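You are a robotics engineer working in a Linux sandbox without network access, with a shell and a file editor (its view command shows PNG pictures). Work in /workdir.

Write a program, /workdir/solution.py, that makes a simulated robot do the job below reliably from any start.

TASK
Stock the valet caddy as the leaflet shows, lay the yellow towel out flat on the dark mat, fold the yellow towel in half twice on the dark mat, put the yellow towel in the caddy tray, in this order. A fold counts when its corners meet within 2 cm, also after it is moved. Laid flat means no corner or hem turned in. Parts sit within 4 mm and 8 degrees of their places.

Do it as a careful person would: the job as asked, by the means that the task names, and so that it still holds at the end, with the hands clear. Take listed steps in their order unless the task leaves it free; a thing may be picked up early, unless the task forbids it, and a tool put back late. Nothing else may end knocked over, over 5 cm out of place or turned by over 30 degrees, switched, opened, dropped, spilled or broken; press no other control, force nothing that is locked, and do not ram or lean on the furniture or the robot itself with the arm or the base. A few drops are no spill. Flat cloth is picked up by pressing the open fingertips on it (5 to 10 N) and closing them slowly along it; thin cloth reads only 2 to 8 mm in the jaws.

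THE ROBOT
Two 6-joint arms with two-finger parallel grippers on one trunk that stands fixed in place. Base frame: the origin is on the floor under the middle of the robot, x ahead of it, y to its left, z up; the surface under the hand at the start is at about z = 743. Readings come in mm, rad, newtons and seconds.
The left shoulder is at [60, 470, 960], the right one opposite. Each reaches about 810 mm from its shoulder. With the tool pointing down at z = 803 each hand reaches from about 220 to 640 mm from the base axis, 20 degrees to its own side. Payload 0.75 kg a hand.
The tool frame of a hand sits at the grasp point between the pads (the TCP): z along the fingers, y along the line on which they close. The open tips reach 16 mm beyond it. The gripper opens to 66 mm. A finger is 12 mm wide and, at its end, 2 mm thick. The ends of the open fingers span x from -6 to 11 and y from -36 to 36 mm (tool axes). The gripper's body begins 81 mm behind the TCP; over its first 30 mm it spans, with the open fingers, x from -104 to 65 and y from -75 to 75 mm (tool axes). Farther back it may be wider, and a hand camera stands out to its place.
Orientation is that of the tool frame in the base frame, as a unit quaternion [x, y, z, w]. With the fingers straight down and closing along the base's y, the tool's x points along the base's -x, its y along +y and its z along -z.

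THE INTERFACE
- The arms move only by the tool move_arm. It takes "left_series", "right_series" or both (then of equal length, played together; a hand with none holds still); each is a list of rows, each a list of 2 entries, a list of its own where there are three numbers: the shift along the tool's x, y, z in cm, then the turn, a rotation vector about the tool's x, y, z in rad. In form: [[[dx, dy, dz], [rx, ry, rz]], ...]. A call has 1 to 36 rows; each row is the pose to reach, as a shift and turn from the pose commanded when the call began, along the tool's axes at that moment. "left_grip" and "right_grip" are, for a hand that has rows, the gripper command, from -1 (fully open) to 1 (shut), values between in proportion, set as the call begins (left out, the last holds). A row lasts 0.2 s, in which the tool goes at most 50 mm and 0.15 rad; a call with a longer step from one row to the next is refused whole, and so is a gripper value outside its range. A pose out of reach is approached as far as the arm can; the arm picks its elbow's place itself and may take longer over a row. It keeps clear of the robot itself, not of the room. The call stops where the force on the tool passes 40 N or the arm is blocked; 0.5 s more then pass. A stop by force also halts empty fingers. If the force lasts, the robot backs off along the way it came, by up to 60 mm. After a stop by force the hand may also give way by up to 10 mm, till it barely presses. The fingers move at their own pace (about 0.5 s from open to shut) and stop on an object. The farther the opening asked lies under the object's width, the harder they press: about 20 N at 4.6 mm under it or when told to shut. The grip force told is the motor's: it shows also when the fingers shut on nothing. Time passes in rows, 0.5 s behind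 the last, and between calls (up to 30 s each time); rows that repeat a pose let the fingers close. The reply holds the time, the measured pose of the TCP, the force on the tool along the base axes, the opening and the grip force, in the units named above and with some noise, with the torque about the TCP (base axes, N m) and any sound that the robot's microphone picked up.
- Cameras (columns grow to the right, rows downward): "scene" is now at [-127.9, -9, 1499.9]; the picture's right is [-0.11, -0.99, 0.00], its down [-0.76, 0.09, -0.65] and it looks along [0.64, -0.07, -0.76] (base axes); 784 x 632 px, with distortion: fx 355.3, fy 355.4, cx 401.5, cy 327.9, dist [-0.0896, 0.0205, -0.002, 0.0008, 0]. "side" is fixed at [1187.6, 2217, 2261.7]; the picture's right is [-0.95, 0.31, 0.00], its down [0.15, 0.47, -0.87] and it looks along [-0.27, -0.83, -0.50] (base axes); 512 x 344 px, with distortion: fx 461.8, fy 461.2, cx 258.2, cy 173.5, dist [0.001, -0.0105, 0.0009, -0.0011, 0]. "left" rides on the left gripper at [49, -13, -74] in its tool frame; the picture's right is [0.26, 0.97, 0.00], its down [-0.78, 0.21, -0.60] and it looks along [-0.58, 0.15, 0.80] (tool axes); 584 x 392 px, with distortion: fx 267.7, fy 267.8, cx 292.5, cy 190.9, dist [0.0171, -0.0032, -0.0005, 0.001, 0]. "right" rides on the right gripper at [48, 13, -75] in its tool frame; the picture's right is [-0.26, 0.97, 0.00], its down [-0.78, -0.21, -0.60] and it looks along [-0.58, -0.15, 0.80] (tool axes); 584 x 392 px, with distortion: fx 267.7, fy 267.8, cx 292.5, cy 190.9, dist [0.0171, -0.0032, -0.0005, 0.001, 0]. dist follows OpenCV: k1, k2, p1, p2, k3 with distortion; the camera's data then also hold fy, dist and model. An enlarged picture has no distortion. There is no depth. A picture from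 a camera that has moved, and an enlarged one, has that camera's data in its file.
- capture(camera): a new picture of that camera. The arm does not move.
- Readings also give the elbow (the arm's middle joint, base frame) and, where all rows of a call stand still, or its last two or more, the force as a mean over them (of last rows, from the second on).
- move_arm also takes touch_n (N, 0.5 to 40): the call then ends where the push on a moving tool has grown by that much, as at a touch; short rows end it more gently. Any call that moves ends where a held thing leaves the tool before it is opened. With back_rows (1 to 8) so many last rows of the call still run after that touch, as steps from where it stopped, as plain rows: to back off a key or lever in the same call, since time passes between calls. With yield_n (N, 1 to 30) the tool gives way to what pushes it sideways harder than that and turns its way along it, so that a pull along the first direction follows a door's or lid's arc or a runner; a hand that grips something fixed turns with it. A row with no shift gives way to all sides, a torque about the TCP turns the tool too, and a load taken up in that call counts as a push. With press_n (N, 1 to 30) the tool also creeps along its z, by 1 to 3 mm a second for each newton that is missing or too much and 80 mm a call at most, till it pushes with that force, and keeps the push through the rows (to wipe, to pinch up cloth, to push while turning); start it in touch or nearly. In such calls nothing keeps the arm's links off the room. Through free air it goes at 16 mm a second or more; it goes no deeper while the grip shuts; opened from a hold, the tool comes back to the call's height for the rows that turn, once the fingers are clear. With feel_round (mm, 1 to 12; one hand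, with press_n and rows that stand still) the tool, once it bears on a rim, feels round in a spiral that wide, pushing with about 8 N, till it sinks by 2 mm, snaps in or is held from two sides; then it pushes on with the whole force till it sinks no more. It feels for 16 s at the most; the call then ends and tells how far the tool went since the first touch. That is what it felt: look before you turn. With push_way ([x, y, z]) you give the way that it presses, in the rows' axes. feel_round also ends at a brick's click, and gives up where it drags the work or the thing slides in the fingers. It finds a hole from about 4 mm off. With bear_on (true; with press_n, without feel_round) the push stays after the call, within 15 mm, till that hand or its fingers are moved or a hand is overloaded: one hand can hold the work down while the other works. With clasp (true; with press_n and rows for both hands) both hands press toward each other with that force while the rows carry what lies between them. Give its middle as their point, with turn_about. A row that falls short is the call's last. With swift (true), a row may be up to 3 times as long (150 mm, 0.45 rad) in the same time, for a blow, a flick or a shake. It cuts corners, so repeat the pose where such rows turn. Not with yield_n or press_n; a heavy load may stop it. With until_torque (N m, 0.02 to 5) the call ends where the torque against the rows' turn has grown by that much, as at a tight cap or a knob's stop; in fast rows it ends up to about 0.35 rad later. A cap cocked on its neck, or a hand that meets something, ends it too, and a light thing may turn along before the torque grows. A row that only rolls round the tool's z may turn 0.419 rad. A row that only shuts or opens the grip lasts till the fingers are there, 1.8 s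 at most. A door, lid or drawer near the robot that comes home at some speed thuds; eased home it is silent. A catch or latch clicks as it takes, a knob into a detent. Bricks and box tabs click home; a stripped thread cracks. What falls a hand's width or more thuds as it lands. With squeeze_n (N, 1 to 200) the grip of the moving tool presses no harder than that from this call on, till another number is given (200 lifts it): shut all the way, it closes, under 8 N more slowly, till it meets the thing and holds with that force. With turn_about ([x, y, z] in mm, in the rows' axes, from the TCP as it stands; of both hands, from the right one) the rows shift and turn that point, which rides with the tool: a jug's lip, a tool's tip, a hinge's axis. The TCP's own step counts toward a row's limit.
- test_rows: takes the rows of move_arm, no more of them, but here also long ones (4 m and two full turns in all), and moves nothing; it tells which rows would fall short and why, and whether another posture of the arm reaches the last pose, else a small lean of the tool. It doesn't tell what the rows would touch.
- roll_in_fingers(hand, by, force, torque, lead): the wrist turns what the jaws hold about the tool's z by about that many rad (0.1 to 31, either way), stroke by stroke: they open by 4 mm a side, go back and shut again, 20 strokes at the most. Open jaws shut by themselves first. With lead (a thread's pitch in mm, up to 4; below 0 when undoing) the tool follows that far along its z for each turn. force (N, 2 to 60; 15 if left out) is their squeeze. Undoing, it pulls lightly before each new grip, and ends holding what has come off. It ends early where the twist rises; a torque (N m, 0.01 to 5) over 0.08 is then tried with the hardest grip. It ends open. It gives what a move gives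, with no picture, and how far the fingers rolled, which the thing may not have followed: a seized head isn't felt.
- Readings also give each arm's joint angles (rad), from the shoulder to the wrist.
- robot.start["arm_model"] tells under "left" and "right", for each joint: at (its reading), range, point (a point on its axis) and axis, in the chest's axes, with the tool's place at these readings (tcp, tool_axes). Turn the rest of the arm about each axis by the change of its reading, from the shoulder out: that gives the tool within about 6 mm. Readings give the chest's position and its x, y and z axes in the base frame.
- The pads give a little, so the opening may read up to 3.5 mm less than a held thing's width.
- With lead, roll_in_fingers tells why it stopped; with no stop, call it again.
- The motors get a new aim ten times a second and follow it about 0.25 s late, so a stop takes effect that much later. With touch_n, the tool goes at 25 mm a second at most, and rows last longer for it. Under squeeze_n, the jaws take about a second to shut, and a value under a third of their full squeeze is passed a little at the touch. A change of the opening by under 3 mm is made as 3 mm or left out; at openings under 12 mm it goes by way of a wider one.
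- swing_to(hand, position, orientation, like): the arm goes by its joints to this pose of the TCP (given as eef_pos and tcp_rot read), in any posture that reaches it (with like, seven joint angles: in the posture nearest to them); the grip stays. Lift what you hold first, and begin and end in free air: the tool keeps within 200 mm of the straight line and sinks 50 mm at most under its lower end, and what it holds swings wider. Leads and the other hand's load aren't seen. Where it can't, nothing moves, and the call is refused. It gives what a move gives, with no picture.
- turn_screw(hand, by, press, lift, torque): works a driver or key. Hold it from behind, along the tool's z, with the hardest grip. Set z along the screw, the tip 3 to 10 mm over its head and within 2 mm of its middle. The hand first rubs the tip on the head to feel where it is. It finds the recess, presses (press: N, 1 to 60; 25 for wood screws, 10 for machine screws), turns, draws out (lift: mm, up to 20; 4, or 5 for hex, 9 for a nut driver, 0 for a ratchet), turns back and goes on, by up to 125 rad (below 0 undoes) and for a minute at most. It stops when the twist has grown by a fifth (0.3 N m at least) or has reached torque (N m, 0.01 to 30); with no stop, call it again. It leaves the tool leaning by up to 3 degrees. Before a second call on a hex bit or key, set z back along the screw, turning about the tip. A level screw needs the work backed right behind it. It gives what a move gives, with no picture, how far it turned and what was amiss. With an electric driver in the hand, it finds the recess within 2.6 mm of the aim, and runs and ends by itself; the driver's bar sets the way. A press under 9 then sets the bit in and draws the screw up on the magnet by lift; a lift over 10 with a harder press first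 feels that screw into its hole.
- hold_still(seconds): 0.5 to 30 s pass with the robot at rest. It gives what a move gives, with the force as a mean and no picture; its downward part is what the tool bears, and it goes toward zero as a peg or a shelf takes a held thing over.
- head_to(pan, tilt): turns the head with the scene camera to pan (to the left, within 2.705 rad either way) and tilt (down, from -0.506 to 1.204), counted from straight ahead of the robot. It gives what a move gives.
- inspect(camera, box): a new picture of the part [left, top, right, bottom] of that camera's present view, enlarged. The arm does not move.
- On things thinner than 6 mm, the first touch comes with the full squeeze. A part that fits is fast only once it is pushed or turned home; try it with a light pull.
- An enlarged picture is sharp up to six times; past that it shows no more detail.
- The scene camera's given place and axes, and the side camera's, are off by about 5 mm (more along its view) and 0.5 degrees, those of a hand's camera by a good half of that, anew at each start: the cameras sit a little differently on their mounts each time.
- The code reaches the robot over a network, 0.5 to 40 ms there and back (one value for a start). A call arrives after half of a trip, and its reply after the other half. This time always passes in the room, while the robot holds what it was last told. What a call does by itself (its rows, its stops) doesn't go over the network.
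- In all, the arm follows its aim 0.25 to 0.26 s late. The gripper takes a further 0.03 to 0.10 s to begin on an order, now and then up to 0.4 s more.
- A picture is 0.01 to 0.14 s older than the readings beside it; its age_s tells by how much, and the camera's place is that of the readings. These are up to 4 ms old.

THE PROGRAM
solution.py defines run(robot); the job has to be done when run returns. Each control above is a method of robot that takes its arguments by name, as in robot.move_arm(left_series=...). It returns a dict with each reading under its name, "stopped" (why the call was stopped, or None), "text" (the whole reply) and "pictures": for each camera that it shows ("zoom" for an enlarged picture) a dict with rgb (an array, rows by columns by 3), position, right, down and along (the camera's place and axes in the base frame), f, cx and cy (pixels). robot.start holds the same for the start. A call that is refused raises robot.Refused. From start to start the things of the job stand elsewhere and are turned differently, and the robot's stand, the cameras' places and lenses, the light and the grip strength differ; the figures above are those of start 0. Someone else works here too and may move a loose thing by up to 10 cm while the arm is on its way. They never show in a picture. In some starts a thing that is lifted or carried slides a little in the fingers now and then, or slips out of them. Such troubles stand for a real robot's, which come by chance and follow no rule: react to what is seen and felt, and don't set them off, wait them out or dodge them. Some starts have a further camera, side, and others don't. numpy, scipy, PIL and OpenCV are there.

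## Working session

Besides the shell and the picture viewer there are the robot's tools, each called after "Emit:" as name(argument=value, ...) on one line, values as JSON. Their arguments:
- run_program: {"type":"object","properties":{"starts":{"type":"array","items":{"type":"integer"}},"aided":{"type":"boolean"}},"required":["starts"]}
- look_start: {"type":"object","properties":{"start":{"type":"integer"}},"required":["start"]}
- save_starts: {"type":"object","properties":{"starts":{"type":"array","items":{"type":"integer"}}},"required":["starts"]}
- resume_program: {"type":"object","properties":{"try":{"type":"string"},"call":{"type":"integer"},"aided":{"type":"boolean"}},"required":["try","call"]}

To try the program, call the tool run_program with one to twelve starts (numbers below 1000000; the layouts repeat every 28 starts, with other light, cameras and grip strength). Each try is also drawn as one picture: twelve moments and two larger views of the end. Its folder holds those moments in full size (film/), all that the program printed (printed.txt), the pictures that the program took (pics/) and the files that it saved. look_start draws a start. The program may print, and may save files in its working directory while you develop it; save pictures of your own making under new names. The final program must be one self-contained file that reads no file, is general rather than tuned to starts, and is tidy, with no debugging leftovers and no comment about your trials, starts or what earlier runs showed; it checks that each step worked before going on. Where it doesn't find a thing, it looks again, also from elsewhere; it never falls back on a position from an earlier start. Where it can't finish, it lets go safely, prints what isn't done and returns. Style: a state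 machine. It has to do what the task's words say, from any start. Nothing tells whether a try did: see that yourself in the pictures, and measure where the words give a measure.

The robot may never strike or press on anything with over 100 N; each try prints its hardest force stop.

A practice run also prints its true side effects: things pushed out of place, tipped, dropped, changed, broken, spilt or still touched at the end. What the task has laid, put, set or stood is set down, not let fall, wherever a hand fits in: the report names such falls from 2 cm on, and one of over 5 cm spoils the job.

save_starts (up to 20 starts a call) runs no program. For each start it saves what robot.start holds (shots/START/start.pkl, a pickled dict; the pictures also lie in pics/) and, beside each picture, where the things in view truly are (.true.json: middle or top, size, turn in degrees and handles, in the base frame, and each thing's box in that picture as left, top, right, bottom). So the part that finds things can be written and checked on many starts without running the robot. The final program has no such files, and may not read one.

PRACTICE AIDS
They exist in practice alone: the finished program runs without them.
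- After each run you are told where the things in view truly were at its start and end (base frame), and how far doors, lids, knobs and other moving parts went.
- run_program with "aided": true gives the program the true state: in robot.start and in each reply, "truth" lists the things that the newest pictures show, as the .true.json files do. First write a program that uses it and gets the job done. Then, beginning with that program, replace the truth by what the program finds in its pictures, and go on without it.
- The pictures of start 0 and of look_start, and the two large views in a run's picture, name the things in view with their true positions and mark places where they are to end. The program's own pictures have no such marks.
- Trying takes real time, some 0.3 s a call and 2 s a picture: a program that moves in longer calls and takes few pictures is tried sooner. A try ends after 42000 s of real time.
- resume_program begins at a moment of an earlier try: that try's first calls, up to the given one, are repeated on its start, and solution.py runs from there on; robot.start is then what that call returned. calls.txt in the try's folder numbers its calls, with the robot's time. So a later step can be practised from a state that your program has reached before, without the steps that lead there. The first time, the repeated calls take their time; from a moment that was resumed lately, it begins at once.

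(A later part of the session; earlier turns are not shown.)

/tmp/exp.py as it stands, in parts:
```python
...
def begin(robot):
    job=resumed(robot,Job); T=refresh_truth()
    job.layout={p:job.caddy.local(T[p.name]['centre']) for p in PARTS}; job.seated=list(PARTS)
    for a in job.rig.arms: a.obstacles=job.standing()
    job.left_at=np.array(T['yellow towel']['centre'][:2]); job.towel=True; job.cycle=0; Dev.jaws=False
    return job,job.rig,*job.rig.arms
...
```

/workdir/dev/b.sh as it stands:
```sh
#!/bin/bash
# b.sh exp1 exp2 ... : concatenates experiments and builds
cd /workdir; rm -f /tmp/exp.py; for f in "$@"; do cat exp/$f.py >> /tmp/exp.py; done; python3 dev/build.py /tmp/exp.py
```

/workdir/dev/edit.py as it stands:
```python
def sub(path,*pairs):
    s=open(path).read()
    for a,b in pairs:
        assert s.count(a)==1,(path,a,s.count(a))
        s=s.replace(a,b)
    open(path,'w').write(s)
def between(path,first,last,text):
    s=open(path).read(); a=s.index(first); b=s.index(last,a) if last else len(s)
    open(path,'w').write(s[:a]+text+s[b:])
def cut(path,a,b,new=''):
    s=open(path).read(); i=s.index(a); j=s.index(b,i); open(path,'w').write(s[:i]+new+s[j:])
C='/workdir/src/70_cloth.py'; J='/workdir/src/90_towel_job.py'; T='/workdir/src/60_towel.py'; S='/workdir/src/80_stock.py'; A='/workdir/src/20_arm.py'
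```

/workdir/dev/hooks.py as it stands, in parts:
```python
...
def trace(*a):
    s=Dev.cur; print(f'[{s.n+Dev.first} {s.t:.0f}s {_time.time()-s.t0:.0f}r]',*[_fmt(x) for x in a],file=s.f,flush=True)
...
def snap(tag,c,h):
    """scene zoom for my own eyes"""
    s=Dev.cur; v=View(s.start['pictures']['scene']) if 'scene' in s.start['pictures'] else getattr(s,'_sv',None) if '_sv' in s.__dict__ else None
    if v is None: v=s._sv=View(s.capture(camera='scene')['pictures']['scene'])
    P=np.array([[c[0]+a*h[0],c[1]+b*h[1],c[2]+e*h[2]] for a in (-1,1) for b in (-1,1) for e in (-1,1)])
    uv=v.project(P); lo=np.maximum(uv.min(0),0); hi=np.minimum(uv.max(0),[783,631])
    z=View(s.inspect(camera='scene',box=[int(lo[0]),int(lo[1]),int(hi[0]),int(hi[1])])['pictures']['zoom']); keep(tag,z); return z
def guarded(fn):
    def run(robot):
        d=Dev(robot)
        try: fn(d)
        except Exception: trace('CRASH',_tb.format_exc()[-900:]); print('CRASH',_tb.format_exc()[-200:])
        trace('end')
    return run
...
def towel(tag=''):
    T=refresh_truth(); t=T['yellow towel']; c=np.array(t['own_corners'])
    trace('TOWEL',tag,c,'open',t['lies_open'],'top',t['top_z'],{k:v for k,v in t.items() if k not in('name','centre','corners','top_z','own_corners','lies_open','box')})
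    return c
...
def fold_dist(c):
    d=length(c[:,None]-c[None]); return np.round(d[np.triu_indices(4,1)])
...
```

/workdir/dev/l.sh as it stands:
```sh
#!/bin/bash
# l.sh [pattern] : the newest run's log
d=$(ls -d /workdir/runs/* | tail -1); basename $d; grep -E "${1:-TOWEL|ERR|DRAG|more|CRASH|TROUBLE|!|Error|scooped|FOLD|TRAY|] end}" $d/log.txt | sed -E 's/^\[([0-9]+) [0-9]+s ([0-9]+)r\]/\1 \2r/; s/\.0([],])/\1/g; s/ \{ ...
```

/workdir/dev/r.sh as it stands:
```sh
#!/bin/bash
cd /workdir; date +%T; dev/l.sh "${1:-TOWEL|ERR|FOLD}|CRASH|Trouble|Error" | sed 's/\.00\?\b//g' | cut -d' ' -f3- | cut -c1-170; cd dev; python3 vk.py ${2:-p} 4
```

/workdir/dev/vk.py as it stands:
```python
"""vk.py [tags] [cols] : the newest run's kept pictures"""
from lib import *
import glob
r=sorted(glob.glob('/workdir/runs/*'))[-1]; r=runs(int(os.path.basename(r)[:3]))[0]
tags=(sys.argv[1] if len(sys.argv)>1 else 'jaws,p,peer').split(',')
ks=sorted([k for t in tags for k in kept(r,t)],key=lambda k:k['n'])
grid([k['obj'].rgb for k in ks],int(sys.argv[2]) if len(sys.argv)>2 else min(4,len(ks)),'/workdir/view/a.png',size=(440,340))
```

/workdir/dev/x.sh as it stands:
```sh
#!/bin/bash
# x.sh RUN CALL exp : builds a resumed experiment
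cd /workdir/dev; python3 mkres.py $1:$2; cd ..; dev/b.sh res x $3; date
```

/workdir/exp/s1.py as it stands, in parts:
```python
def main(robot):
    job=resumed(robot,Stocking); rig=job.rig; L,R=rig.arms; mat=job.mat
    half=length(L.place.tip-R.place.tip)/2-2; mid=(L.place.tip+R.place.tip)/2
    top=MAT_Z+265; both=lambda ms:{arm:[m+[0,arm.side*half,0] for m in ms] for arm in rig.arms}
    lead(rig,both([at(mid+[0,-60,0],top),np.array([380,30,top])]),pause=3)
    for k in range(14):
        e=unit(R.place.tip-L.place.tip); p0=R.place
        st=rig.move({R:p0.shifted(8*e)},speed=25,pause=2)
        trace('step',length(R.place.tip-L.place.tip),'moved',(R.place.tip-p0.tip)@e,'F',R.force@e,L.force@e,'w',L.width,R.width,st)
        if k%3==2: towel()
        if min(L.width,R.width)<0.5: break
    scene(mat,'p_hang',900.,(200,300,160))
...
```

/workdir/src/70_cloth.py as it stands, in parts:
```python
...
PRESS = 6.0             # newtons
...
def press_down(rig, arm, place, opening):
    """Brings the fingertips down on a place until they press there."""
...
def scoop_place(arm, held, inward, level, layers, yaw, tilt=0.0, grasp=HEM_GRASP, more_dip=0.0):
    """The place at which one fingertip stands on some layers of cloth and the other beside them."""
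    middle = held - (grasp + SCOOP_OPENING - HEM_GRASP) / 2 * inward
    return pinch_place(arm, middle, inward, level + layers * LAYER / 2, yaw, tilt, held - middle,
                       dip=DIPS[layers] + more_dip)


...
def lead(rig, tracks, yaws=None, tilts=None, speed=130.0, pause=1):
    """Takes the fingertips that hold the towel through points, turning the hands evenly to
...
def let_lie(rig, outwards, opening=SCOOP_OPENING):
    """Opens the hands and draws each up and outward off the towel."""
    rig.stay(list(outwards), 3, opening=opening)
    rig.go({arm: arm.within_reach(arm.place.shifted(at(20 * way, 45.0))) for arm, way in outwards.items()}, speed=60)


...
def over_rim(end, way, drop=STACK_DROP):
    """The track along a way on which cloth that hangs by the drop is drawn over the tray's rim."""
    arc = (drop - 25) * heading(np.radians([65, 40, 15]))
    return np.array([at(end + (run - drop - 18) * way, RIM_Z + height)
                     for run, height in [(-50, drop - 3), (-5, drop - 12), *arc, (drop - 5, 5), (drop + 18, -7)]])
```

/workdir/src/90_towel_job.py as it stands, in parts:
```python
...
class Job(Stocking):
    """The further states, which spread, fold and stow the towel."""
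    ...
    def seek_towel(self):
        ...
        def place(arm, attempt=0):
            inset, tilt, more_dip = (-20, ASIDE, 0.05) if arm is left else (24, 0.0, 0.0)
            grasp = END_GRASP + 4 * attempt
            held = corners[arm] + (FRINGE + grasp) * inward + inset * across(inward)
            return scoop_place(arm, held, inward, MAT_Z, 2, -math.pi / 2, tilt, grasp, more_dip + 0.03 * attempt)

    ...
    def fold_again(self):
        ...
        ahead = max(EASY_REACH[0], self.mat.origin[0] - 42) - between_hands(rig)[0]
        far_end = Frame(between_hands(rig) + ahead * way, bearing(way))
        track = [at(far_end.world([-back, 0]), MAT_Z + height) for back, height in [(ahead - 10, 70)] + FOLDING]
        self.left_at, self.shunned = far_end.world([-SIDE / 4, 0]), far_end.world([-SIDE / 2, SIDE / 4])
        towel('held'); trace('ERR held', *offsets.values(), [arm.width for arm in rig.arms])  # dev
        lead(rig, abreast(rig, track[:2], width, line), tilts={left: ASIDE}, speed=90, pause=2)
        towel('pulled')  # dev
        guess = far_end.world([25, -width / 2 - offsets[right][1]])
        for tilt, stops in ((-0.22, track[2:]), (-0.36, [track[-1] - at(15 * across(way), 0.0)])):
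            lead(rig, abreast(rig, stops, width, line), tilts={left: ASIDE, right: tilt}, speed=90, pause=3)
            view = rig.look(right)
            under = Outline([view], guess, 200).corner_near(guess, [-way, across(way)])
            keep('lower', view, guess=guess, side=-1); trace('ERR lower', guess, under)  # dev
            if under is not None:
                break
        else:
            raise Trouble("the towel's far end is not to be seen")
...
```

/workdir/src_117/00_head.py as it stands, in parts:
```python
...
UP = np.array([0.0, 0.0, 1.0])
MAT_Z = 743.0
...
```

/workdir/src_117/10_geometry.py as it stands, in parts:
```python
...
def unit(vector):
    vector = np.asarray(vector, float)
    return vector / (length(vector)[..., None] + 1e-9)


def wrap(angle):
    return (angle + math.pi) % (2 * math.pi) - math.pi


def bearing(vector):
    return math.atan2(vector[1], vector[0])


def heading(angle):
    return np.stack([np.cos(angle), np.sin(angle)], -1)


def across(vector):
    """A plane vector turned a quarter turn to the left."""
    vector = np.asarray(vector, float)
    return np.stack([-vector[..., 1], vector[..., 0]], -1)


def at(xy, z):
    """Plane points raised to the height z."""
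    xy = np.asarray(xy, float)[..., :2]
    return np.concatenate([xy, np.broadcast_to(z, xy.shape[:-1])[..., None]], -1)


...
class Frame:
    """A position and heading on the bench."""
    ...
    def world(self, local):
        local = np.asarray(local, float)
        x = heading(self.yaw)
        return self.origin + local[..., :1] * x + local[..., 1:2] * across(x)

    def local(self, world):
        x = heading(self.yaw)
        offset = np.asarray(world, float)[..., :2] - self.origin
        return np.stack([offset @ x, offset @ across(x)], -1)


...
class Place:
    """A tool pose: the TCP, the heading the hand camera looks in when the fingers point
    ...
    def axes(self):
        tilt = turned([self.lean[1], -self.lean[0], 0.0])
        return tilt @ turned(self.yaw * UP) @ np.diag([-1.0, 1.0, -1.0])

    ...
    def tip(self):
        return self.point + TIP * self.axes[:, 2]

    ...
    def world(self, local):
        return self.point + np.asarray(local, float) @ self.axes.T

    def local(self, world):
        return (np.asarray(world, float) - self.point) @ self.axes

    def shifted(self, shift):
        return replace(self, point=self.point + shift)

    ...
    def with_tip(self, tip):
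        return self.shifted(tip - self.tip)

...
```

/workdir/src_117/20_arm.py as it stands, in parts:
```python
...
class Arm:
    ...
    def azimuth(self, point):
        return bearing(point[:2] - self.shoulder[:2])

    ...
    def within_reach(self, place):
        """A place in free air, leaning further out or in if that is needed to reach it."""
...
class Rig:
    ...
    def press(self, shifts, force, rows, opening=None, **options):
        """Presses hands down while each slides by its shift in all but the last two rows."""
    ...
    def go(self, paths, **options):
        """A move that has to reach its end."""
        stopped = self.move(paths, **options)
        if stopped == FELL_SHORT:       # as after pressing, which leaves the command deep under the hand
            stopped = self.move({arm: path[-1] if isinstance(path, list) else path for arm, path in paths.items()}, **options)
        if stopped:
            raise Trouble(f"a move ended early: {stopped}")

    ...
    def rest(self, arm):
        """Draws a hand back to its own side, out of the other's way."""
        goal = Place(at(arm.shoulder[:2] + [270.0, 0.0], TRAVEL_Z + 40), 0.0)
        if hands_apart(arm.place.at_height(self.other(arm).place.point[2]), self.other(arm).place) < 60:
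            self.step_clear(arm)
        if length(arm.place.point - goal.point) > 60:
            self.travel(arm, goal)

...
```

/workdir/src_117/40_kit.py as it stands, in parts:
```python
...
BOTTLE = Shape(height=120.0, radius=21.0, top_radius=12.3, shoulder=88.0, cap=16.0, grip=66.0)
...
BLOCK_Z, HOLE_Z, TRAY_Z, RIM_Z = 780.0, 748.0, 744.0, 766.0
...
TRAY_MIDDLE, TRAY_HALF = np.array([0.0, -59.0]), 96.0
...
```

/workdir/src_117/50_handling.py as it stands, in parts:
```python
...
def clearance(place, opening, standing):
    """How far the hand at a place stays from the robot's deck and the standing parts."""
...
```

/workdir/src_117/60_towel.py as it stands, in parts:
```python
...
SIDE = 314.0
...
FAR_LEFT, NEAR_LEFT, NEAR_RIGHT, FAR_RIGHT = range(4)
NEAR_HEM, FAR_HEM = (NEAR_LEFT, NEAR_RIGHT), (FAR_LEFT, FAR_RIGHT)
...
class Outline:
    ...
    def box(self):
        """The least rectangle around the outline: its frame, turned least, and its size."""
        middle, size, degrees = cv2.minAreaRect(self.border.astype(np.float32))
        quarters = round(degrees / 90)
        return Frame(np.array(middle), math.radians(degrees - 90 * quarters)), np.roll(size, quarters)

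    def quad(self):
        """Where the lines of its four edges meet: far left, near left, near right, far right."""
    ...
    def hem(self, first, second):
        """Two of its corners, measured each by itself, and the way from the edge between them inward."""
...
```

View /workdir/view/a.png

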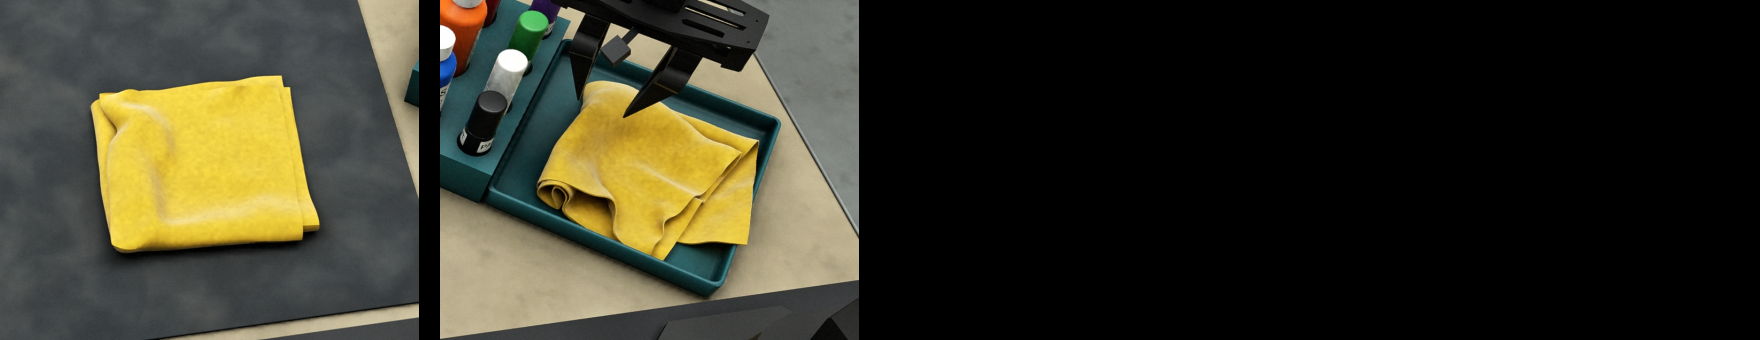

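```bash
cd /workdir; ls runs/123_start292/film | head -20; grep -h "pinched\|pressed\|TOWEL" runs/12[023]_start292/log.txt | cut -c1-150; python3 - <<'E'
import cv2,glob,numpy as np
f=sorted(glob.glob('/workdir/runs/123_start292/film/*.png')); print(cv2.imread(f[0]).shape)
E
```

```text
00_946s.png
01_946s.png
02_946s.png
03_949s.png
04_950s.png
05_950s.png
06_969s.png
07_969s.png
08_986s.png
09_989s.png
10_989s.png
11_989s.png
[633 949s 7r] TOWEL before [[100.0,100.0,0.0],[100.0,-100.0,0.0],[-100.0,-100.0,0.0],[-100.0,100.0,0.0]]
[634 949s 7r] TOWEL fold2 [[448.0,-181.0,749.0],[453.0,-169.0,744.0],[449.0,-192.0,744.0],[460.0,-187.0,745.0]] open 0.26 top 768.00 {}
[644 966s 21r]   pressed [312.4,-101.4,749.3] [-1.6,-3.0,11.1]
[645 967s 22r]   pressed [312.2,-101.4,749.3] [-0.8,0.5,8.9]
[646 970s 29r]   pinched [345.4,-106.2,746.4] 12.20
[648 970s 33r] TOWEL held3 [[446.0,-180.0,749.0],[453.0,-169.0,744.0],[449.0,-191.0,744.0],[458.0,-186.0,745.0]] open 0.23 top 786.00 {}
[653 988s 108r] TOWEL in [[266.0,-516.0,750.0],[266.0,-541.0,745.0],[255.0,-508.0,745.0],[253.0,-523.0,746.0]] open 0.24 top 785.00 {}
[663 997s 126r] TOWEL tray [[265.0,-515.0,750.0],[266.0,-540.0,745.0],[255.0,-508.0,745.0],[253.0,-522.0,747.0]] open 0.26 top 778.00 {}
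[669 1011s 141r]   pressed [295.8,-515.7,748.3] [-3.6,-0.3,16.7]
[670 1013s 150r]   pressed [295.7,-515.6,748.3] [-1.2,0.8,12.0]
[699 1036s 243r] TOWEL tidied [[257.0,-511.0,749.0],[266.0,-540.0,745.0],[253.0,-509.0,745.0],[244.0,-521.0,745.0]] open 0.26 top 775.00 {}
[632 949s 6r] TOWEL p0 [[448.0,-181.0,749.0],[453.0,-169.0,744.0],[449.0,-192.0,744.0],[460.0,-187.0,745.0]] open 0.26 top 768.00 {}
[638 960s 14r]   pressed [318.4,-102.3,750.6] [-1.0,-1.3,9.9]
[639 962s 21r]   pinched [352.7,-106.8,746.4] 24.80
[641 962s 26r] TOWEL held [[442.0,-180.0,749.0],[446.0,-166.0,744.0],[443.0,-189.0,744.0],[453.0,-184.0,745.0]] open 0.21 top 792.00 {}
[646 967s 45r] TOWEL hang [[432.0,-174.0,919.0],[402.0,-165.0,911.0],[423.0,-180.0,909.0],[426.0,-174.0,903.0]] open 0.08 top 1049.00 {}
[649 975s 87r] TOWEL hang2 [[458.0,-669.0,771.0],[438.0,-643.0,763.0],[448.0,-667.0,761.0],[453.0,-664.0,755.0]] open 0.08 top 901.00 {}
[651 978s 108r] TOWEL mid [[383.0,-624.0,748.0],[396.0,-614.0,745.0],[382.0,-629.0,745.0],[393.0,-633.0,745.0]] open 0.16 top 855.00 {}
[654 980s 121r] TOWEL in [[369.0,-610.0,750.0],[383.0,-599.0,745.0],[369.0,-616.0,745.0],[382.0,-616.0,746.0]] open 0.20 top 792.00 {}
[657 983s 134r] TOWEL tray [[369.0,-611.0,750.0],[383.0,-599.0,745.0],[369.0,-616.0,745.0],[381.0,-617.0,746.0]] open 0.23 top 783.00 {}
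[633 949s 7r] TOWEL before [[100.0,100.0,0.0],[100.0,-100.0,0.0],[-100.0,-100.0,0.0],[-100.0,100.0,0.0]]
[634 949s 7r] TOWEL fold2 [[448.0,-181.0,749.0],[453.0,-169.0,744.0],[449.0,-192.0,744.0],[460.0,-187.0,745.0]] open 0.26 top 768.00 {}
[644 966s 21r]   pressed [320.6,-103.6,750.3] [-6.2,-11.6,9.6]
[645 968s 27r]   pinched [356.7,-101.9,746.9] 17.50
[647 969s 34r] TOWEL held3 [[432.0,-182.0,749.0],[452.0,-169.0,744.0],[437.0,-193.0,744.0],[443.0,-191.0,745.0]] open 0.21 top 795.00 {}
[652 986s 103r] TOWEL in [[268.0,-496.0,750.0],[257.0,-570.0,765.0],[259.0,-502.0,745.0],[257.0,-501.0,746.0]] open 0.22 top 795.00 {}
[655 989s 114r] TOWEL tray [[266.0,-496.0,751.0],[257.0,-570.0,765.0],[259.0,-502.0,745.0],[256.0,-500.0,746.0]] open 0.26 top 779.00 {}
(400, 640, 3)
```

```bash
cd /workdir; cat > exp/x10.py <<'E'
Job.shot=lambda j: snap('p',at(j.left_at,760.),(130,130,20))
MODE='crease'; D=54.; OFF=20.; DIP=-0.08; Q=2
ORDER=[1,2,3,0]
def main(robot):
    job,rig,L,R=begin(robot); arm=R; job.seek_towel(); rig.rest(L)
    q=job.towel.quad(); c0=towel('p0'); F0=job.towel.box()[0]
    def rel(tag,a):
        c=towel(tag); M=np.array([[math.sin(a),-math.cos(a),0],[math.cos(a),math.sin(a),0],[0,0,1]]); P=c[ORDER]
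        trace('ERR',tag,np.round((P-P[1])[[0,2,3]]@M.T),fold_dist(c).max(),arm.width,'L2',P[1]-c0[ORDER][1])
    if MODE=='crease': cs,inward=job.towel.hem(*NEAR_HEM); edge=np.mean(cs,0)+OFF*unit(cs[1]-cs[0])
    if MODE=='open': cs,inward=job.towel.hem(NEAR_RIGHT,FAR_RIGHT); edge=np.mean(cs,0)+OFF*unit(cs[1]-cs[0])
    if MODE=='far': cs,inward=job.towel.hem(*FAR_HEM); edge=np.mean(cs,0)+OFF*unit(cs[1]-cs[0])
    if MODE=='closed': cs,inward=job.towel.hem(NEAR_LEFT,FAR_LEFT); edge=np.mean(cs,0)+OFF*unit(cs[1]-cs[0])
    held=edge+D*inward; drop=SIDE/2-D; packet=Frame(q.mean(0),bearing(inward)-math.pi/2)
    laid=Frame(job.caddy.world(TRAY_MIDDLE),job.caddy.yaw+Q*math.pi/2); end,way=laid.world(packet.local(held)-[0,4]),-across(heading(laid.yaw)); turn=wrap(laid.yaw-packet.yaw); best=None
    for roll in (-1.5,1.5):
        g=scoop_place(arm,held,inward,MAT_Z,4,arm.azimuth(held)+roll,grasp=D,more_dip=DIP)
        if not g: continue
        yaw=arm.azimuth(end)+wrap(g.yaw+turn-arm.azimuth(end)); last=Place(np.zeros(3),yaw).with_tip(at(end,TRAY_Z+14))
        cost=abs(yaw-g.yaw)+3*abs(g.tilt)+9*(clearance(last,38,arm.obstacles)<5)+9*(abs(yaw-arm.azimuth(end))>2.7)
        if best is None or cost<best[0]: best=(cost,g,last)
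    cost,g,last=best; trace('ERR plan',cost,g.yaw,g.tilt,last.yaw,way)
    press_down(rig,arm,g,D+12); w=unit(arm.place.axes[:2,1]*(arm.place.axes[:2,1]@inward)); held=arm.place.tip[:2]+arm.width/2*w
    rig.press({arm:5*w},PRESS,rows=3); extra=2
    for i,op in enumerate(np.arange(arm.width-10,14,-10)):
        rig.press({arm:(5+extra)*w},PRESS,rows=3,opening=op); miss=(held-arm.place.tip[:2])@w-arm.width/2; extra=np.clip(.7*miss,-3,3)
        trace('ERR step',arm.width,miss,arm.place.tip[2])
        if i in(1,3): rel('s',F0.yaw); job.shot()
    rig.press({arm:(arm.width/2)*w},PRESS,rows=5,opening=0.,squeeze_n=16); rel('shut',F0.yaw); job.shot()
    rig.go({arm:arm.place.shifted(10*UP)},speed=50); rel('held',F0.yaw)
    track=over_rim(last.tip[:2],way,drop); high=HOLE_Z+BOTTLE.height+drop+45
    job.left_at=job.caddy.world(TRAY_MIDDLE)
    lead(rig,{arm:[at(held+20*inward,MAT_Z+.5*drop),at(held+.6*drop*inward,MAT_Z+drop),at(held+.6*drop*inward,high)]},speed=90)
    snap('p',arm.place.tip-50*UP,(80,80,80)); rel('hang',F0.yaw)
    lead(rig,{arm:[at(track[0],high)]},{arm:last.yaw},speed=100)
    lead(rig,{arm:track[:1]},pause=3); rel('hang2',F0.yaw+turn); snap('p',arm.place.tip-50*UP,(80,80,80))
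    lead(rig,{arm:track[1:3]},speed=70); rel('mid',F0.yaw+turn); job.shot(); lead(rig,{arm:track[3:]},speed=70); rel('in',F0.yaw+turn); job.shot(); let_lie(rig,{arm:way}); rel('tray',F0.yaw+turn)
    rig.go({arm:arm.within_reach(Place(at([300,-650],1000.),arm.place.yaw))}); job.shot()
run=guarded(main)
E
dev/x.sh 116_start292 624 x10
```

```text
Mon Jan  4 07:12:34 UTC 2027
```

Emit:
resume_program(try="116_start292", call=624, aided=true)

```text
start 292: the program ran to its end; ended at 994 s after 49 calls; force stops 0; side effects: none; picture: runs/124_start292/film.png
truly, at the start (base frame, mm): valet caddy middle [402.0, -473.0, 760.0], turned -39.0 degrees; glass cleaner bottle middle [254.0, 250.0, 800.0], turned -56.0 degrees; wax bottle middle [371.0, 210.0, 800.0], turned -97.0 degrees; wheel cleaner bottle middle [263.0, 426.0, 800.0], turned 154.0 degrees; touch-up paint stick middle [235.0, 361.0, 782.0], turned 161.0 degrees; lacquer stick middle [261.0, 180.0, 782.0], turned 65.0 degrees; door seal stick middle [488.0, 434.0, 782.0], turned -55.0 degrees; lock oil stick middle [323.0, 308.0, 782.0], turned 12.0 degrees; yellow towel middle [526.0, 283.0, 758.0], its own corners [[506.0, 312.0, 742.0], [609.0, 226.0, 760.0], [596.0, 243.0, 778.0], [374.0, 334.0, 741.0]], 30% lying open; dark mat top [435.0, -60.0, 743.0], turned -90.0 degrees; caddy tray top [365.0, -519.0, 744.0], turned -39.0 degrees
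truly, at the end (base frame, mm): valet caddy middle [402.0, -473.0, 760.0], turned -39.0 degrees; glass cleaner bottle middle [428.0, -331.0, 808.0], turned -106.0 degrees; wax bottle middle [482.0, -374.0, 808.0], turned -178.0 degrees; wheel cleaner bottle middle [535.0, -415.0, 808.0], turned -157.0 degrees; touch-up paint stick middle [385.0, -372.0, 790.0], turned 136.0 degrees; lacquer stick middle [425.0, -403.0, 790.0], turned 57.0 degrees; door seal stick middle [465.0, -435.0, 790.0], turned -128.0 degrees; lock oil stick middle [505.0, -468.0, 790.0], turned -31.0 degrees; yellow towel middle [351.0, -525.0, 752.0], its own corners [[257.0, -516.0, 754.0], [297.0, -546.0, 745.0], [247.0, -519.0, 745.0], [246.0, -521.0, 746.0]], 24% lying open; dark mat top [435.0, -60.0, 743.0], turned -90.0 degrees; caddy tray top [365.0, -519.0, 744.0], turned -39.0 degrees
```

```bash
cd /workdir; dev/r.sh "ERR" p
```

```text
07:15:56
124_start292
ERR plan 2.18 1.51 -0 -0.67 [0.62,0.78]
ERR step 56.80 -1.22 747
ERR step 44.80 -1.89 746.50
ERR s [[-23,3,0],[-5,11,1],[-11,-1,5]] 23 44.80 L2 [0,0,0]
ERR step 35.50 1.01 745.90
ERR step 24.50 -0.91 745.52
ERR s [[-23,3,0],[-5,11,1],[-11,-1,5]] 23 24.50 L2 [0,0,0]
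ERR step 14.50 -0.20 745.66
ERR shut [[-21,-1,0],[-5,11,1],[-10,-1,5]] 21 8 L2 [4,2,0]
ERR held [[-21,-2,0],[-5,11,1],[-11,-1,5]] 21 7.50 L2 [5,2,0]
ERR hang [[-18,-25,4],[-4,1,-1],[-11,5,13]] 31 7.20 L2 [-50,7,151]
ERR hang2 [[-20,-37,15],[-4,4,-2],[-11,7,12]] 47 5.20 L2 [-225,-378,5]
ERR mid [[-64,-38,-2],[-2,6,1],[-9,2,11]] 76 5.20 L2 [-227,-358,3]
ERR in [[-55,-8,0],[-1,2,2],[-7,-9,12]] 56 5.20 L2 [-201,-327,1]
ERR tray [[-56,-8,0],[-0,2,1],[-6,-8,9]] 57 38.20 L2 [-202,-327,1]
```

View /workdir/view/a.png

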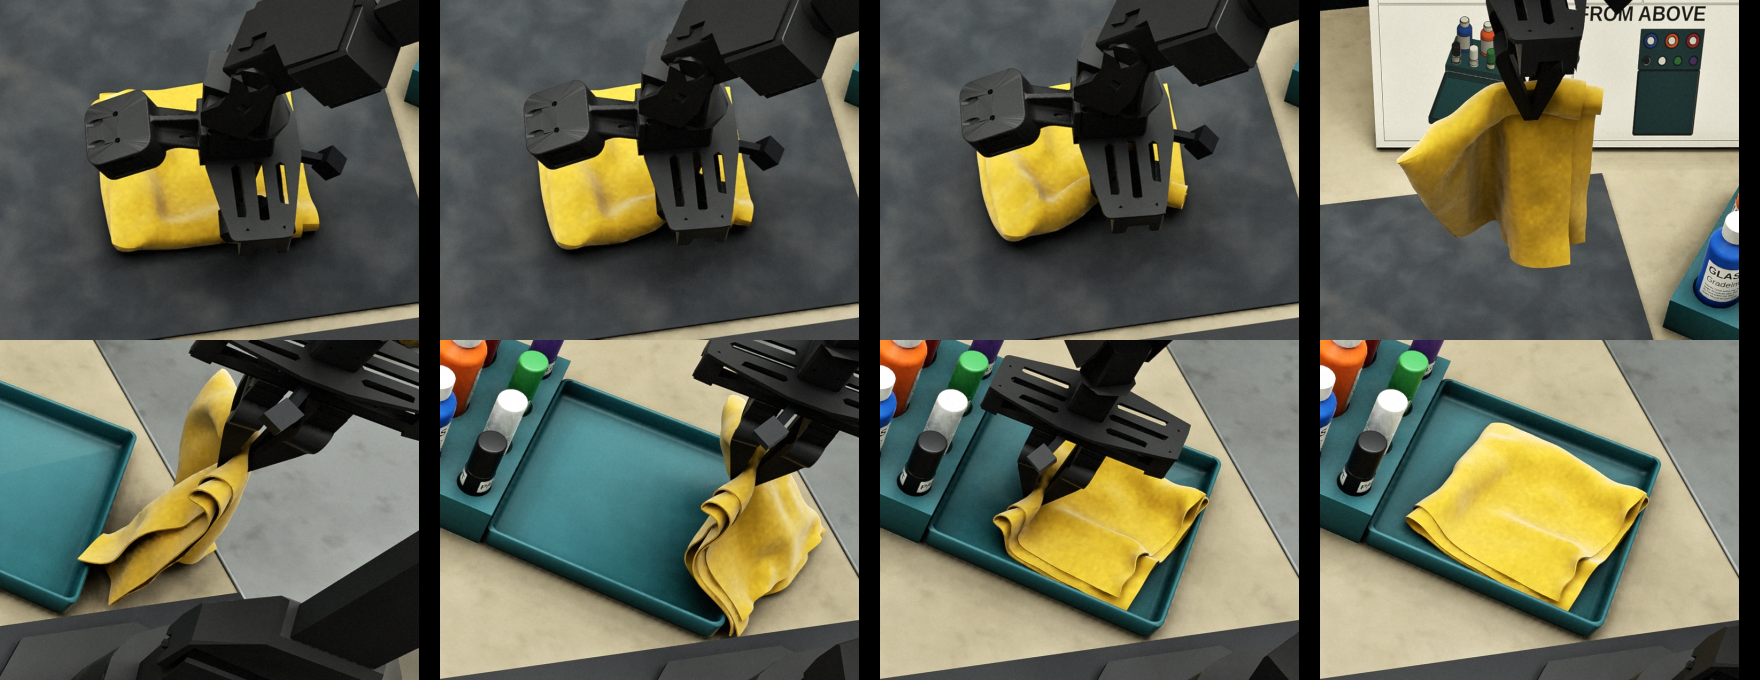

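```bash
cd /workdir; python3 - <<'E'
import sys; sys.path.insert(0,'dev')
from edit import *
sub(C,('''    arc = (drop - 25) * heading(np.radians([65, 40, 15]))
''','''    arc = (drop - 20) * heading(np.radians([55, 35, 15]))
'''),("[(-50, drop - 3), (-5, drop - 12), *arc,","[(-52, drop - 13), (25, drop - 17), *arc,"))
sub('exp/x10.py',("OFF=20.","OFF=4."),("        if i in(1,3): rel('s',F0.yaw); job.shot()\n",""),("rel('shut',F0.yaw); job.shot()","rel('shut',F0.yaw)"),("rel('in',F0.yaw+turn); job.shot();",""),("track[1:3]","track[1:2]"),("track[3:]","track[2:]"),("trace('ERR step'","trace('step'"))
E
dev/x.sh 116_start292 624 x10
```

```text
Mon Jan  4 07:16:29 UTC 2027
```

Emit:
resume_program(try="116_start292", call=624, aided=true)

```text
start 292: the program ran to its end; ended at 994 s after 42 calls; force stops 0; side effects: none; picture: runs/125_start292/film.png
truly, at the start (base frame, mm): valet caddy middle [402.0, -473.0, 760.0], turned -39.0 degrees; glass cleaner bottle middle [254.0, 250.0, 800.0], turned -56.0 degrees; wax bottle middle [371.0, 210.0, 800.0], turned -97.0 degrees; wheel cleaner bottle middle [263.0, 426.0, 800.0], turned 154.0 degrees; touch-up paint stick middle [235.0, 361.0, 782.0], turned 161.0 degrees; lacquer stick middle [261.0, 180.0, 782.0], turned 65.0 degrees; door seal stick middle [488.0, 434.0, 782.0], turned -55.0 degrees; lock oil stick middle [323.0, 308.0, 782.0], turned 12.0 degrees; yellow towel middle [526.0, 283.0, 758.0], its own corners [[506.0, 312.0, 742.0], [609.0, 226.0, 760.0], [596.0, 243.0, 778.0], [374.0, 334.0, 741.0]], 30% lying open; dark mat top [435.0, -60.0, 743.0], turned -90.0 degrees; caddy tray top [365.0, -519.0, 744.0], turned -39.0 degrees
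truly, at the end (base frame, mm): valet caddy middle [402.0, -473.0, 760.0], turned -39.0 degrees; glass cleaner bottle middle [428.0, -331.0, 808.0], turned -106.0 degrees; wax bottle middle [482.0, -374.0, 808.0], turned -178.0 degrees; wheel cleaner bottle middle [535.0, -415.0, 808.0], turned -157.0 degrees; touch-up paint stick middle [385.0, -372.0, 790.0], turned 136.0 degrees; lacquer stick middle [425.0, -403.0, 790.0], turned 57.0 degrees; door seal stick middle [465.0, -435.0, 790.0], turned -128.0 degrees; lock oil stick middle [505.0, -468.0, 790.0], turned -31.0 degrees; yellow towel middle [359.0, -524.0, 750.0], its own corners [[260.0, -519.0, 750.0], [261.0, -542.0, 745.0], [246.0, -523.0, 745.0], [247.0, -525.0, 746.0]], 26% lying open; dark mat top [435.0, -60.0, 743.0], turned -90.0 degrees; caddy tray top [365.0, -519.0, 744.0], turned -39.0 degrees
```

```bash
cd /workdir; dev/r.sh "ERR" p
```

```text
07:19:56
125_start292
ERR plan 2.18 1.51 -0 -0.67 [0.62,0.78]
ERR shut [[-22,0,0],[-5,11,1],[-10,-3,5]] 22 8.50 L2 [3,1,0]
ERR held [[-21,-4,0],[-6,12,1],[-10,-2,5]] 21 6.80 L2 [7,2,0]
ERR hang [[-13,-29,2],[-5,2,-2],[-8,5,14]] 37 6.50 L2 [-30,8,149]
ERR hang2 [[-16,-26,0],[-2,6,0],[-5,2,9]] 34 5.50 L2 [-236,-402,-3]
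ERR mid [[-22,-2,-2],[-0,2,0],[-8,-1,14]] 22 5.50 L2 [-220,-364,0]
ERR tray [[-23,6,0],[-2,1,1],[-9,-12,5]] 24 37.50 L2 [-203,-331,1]
```

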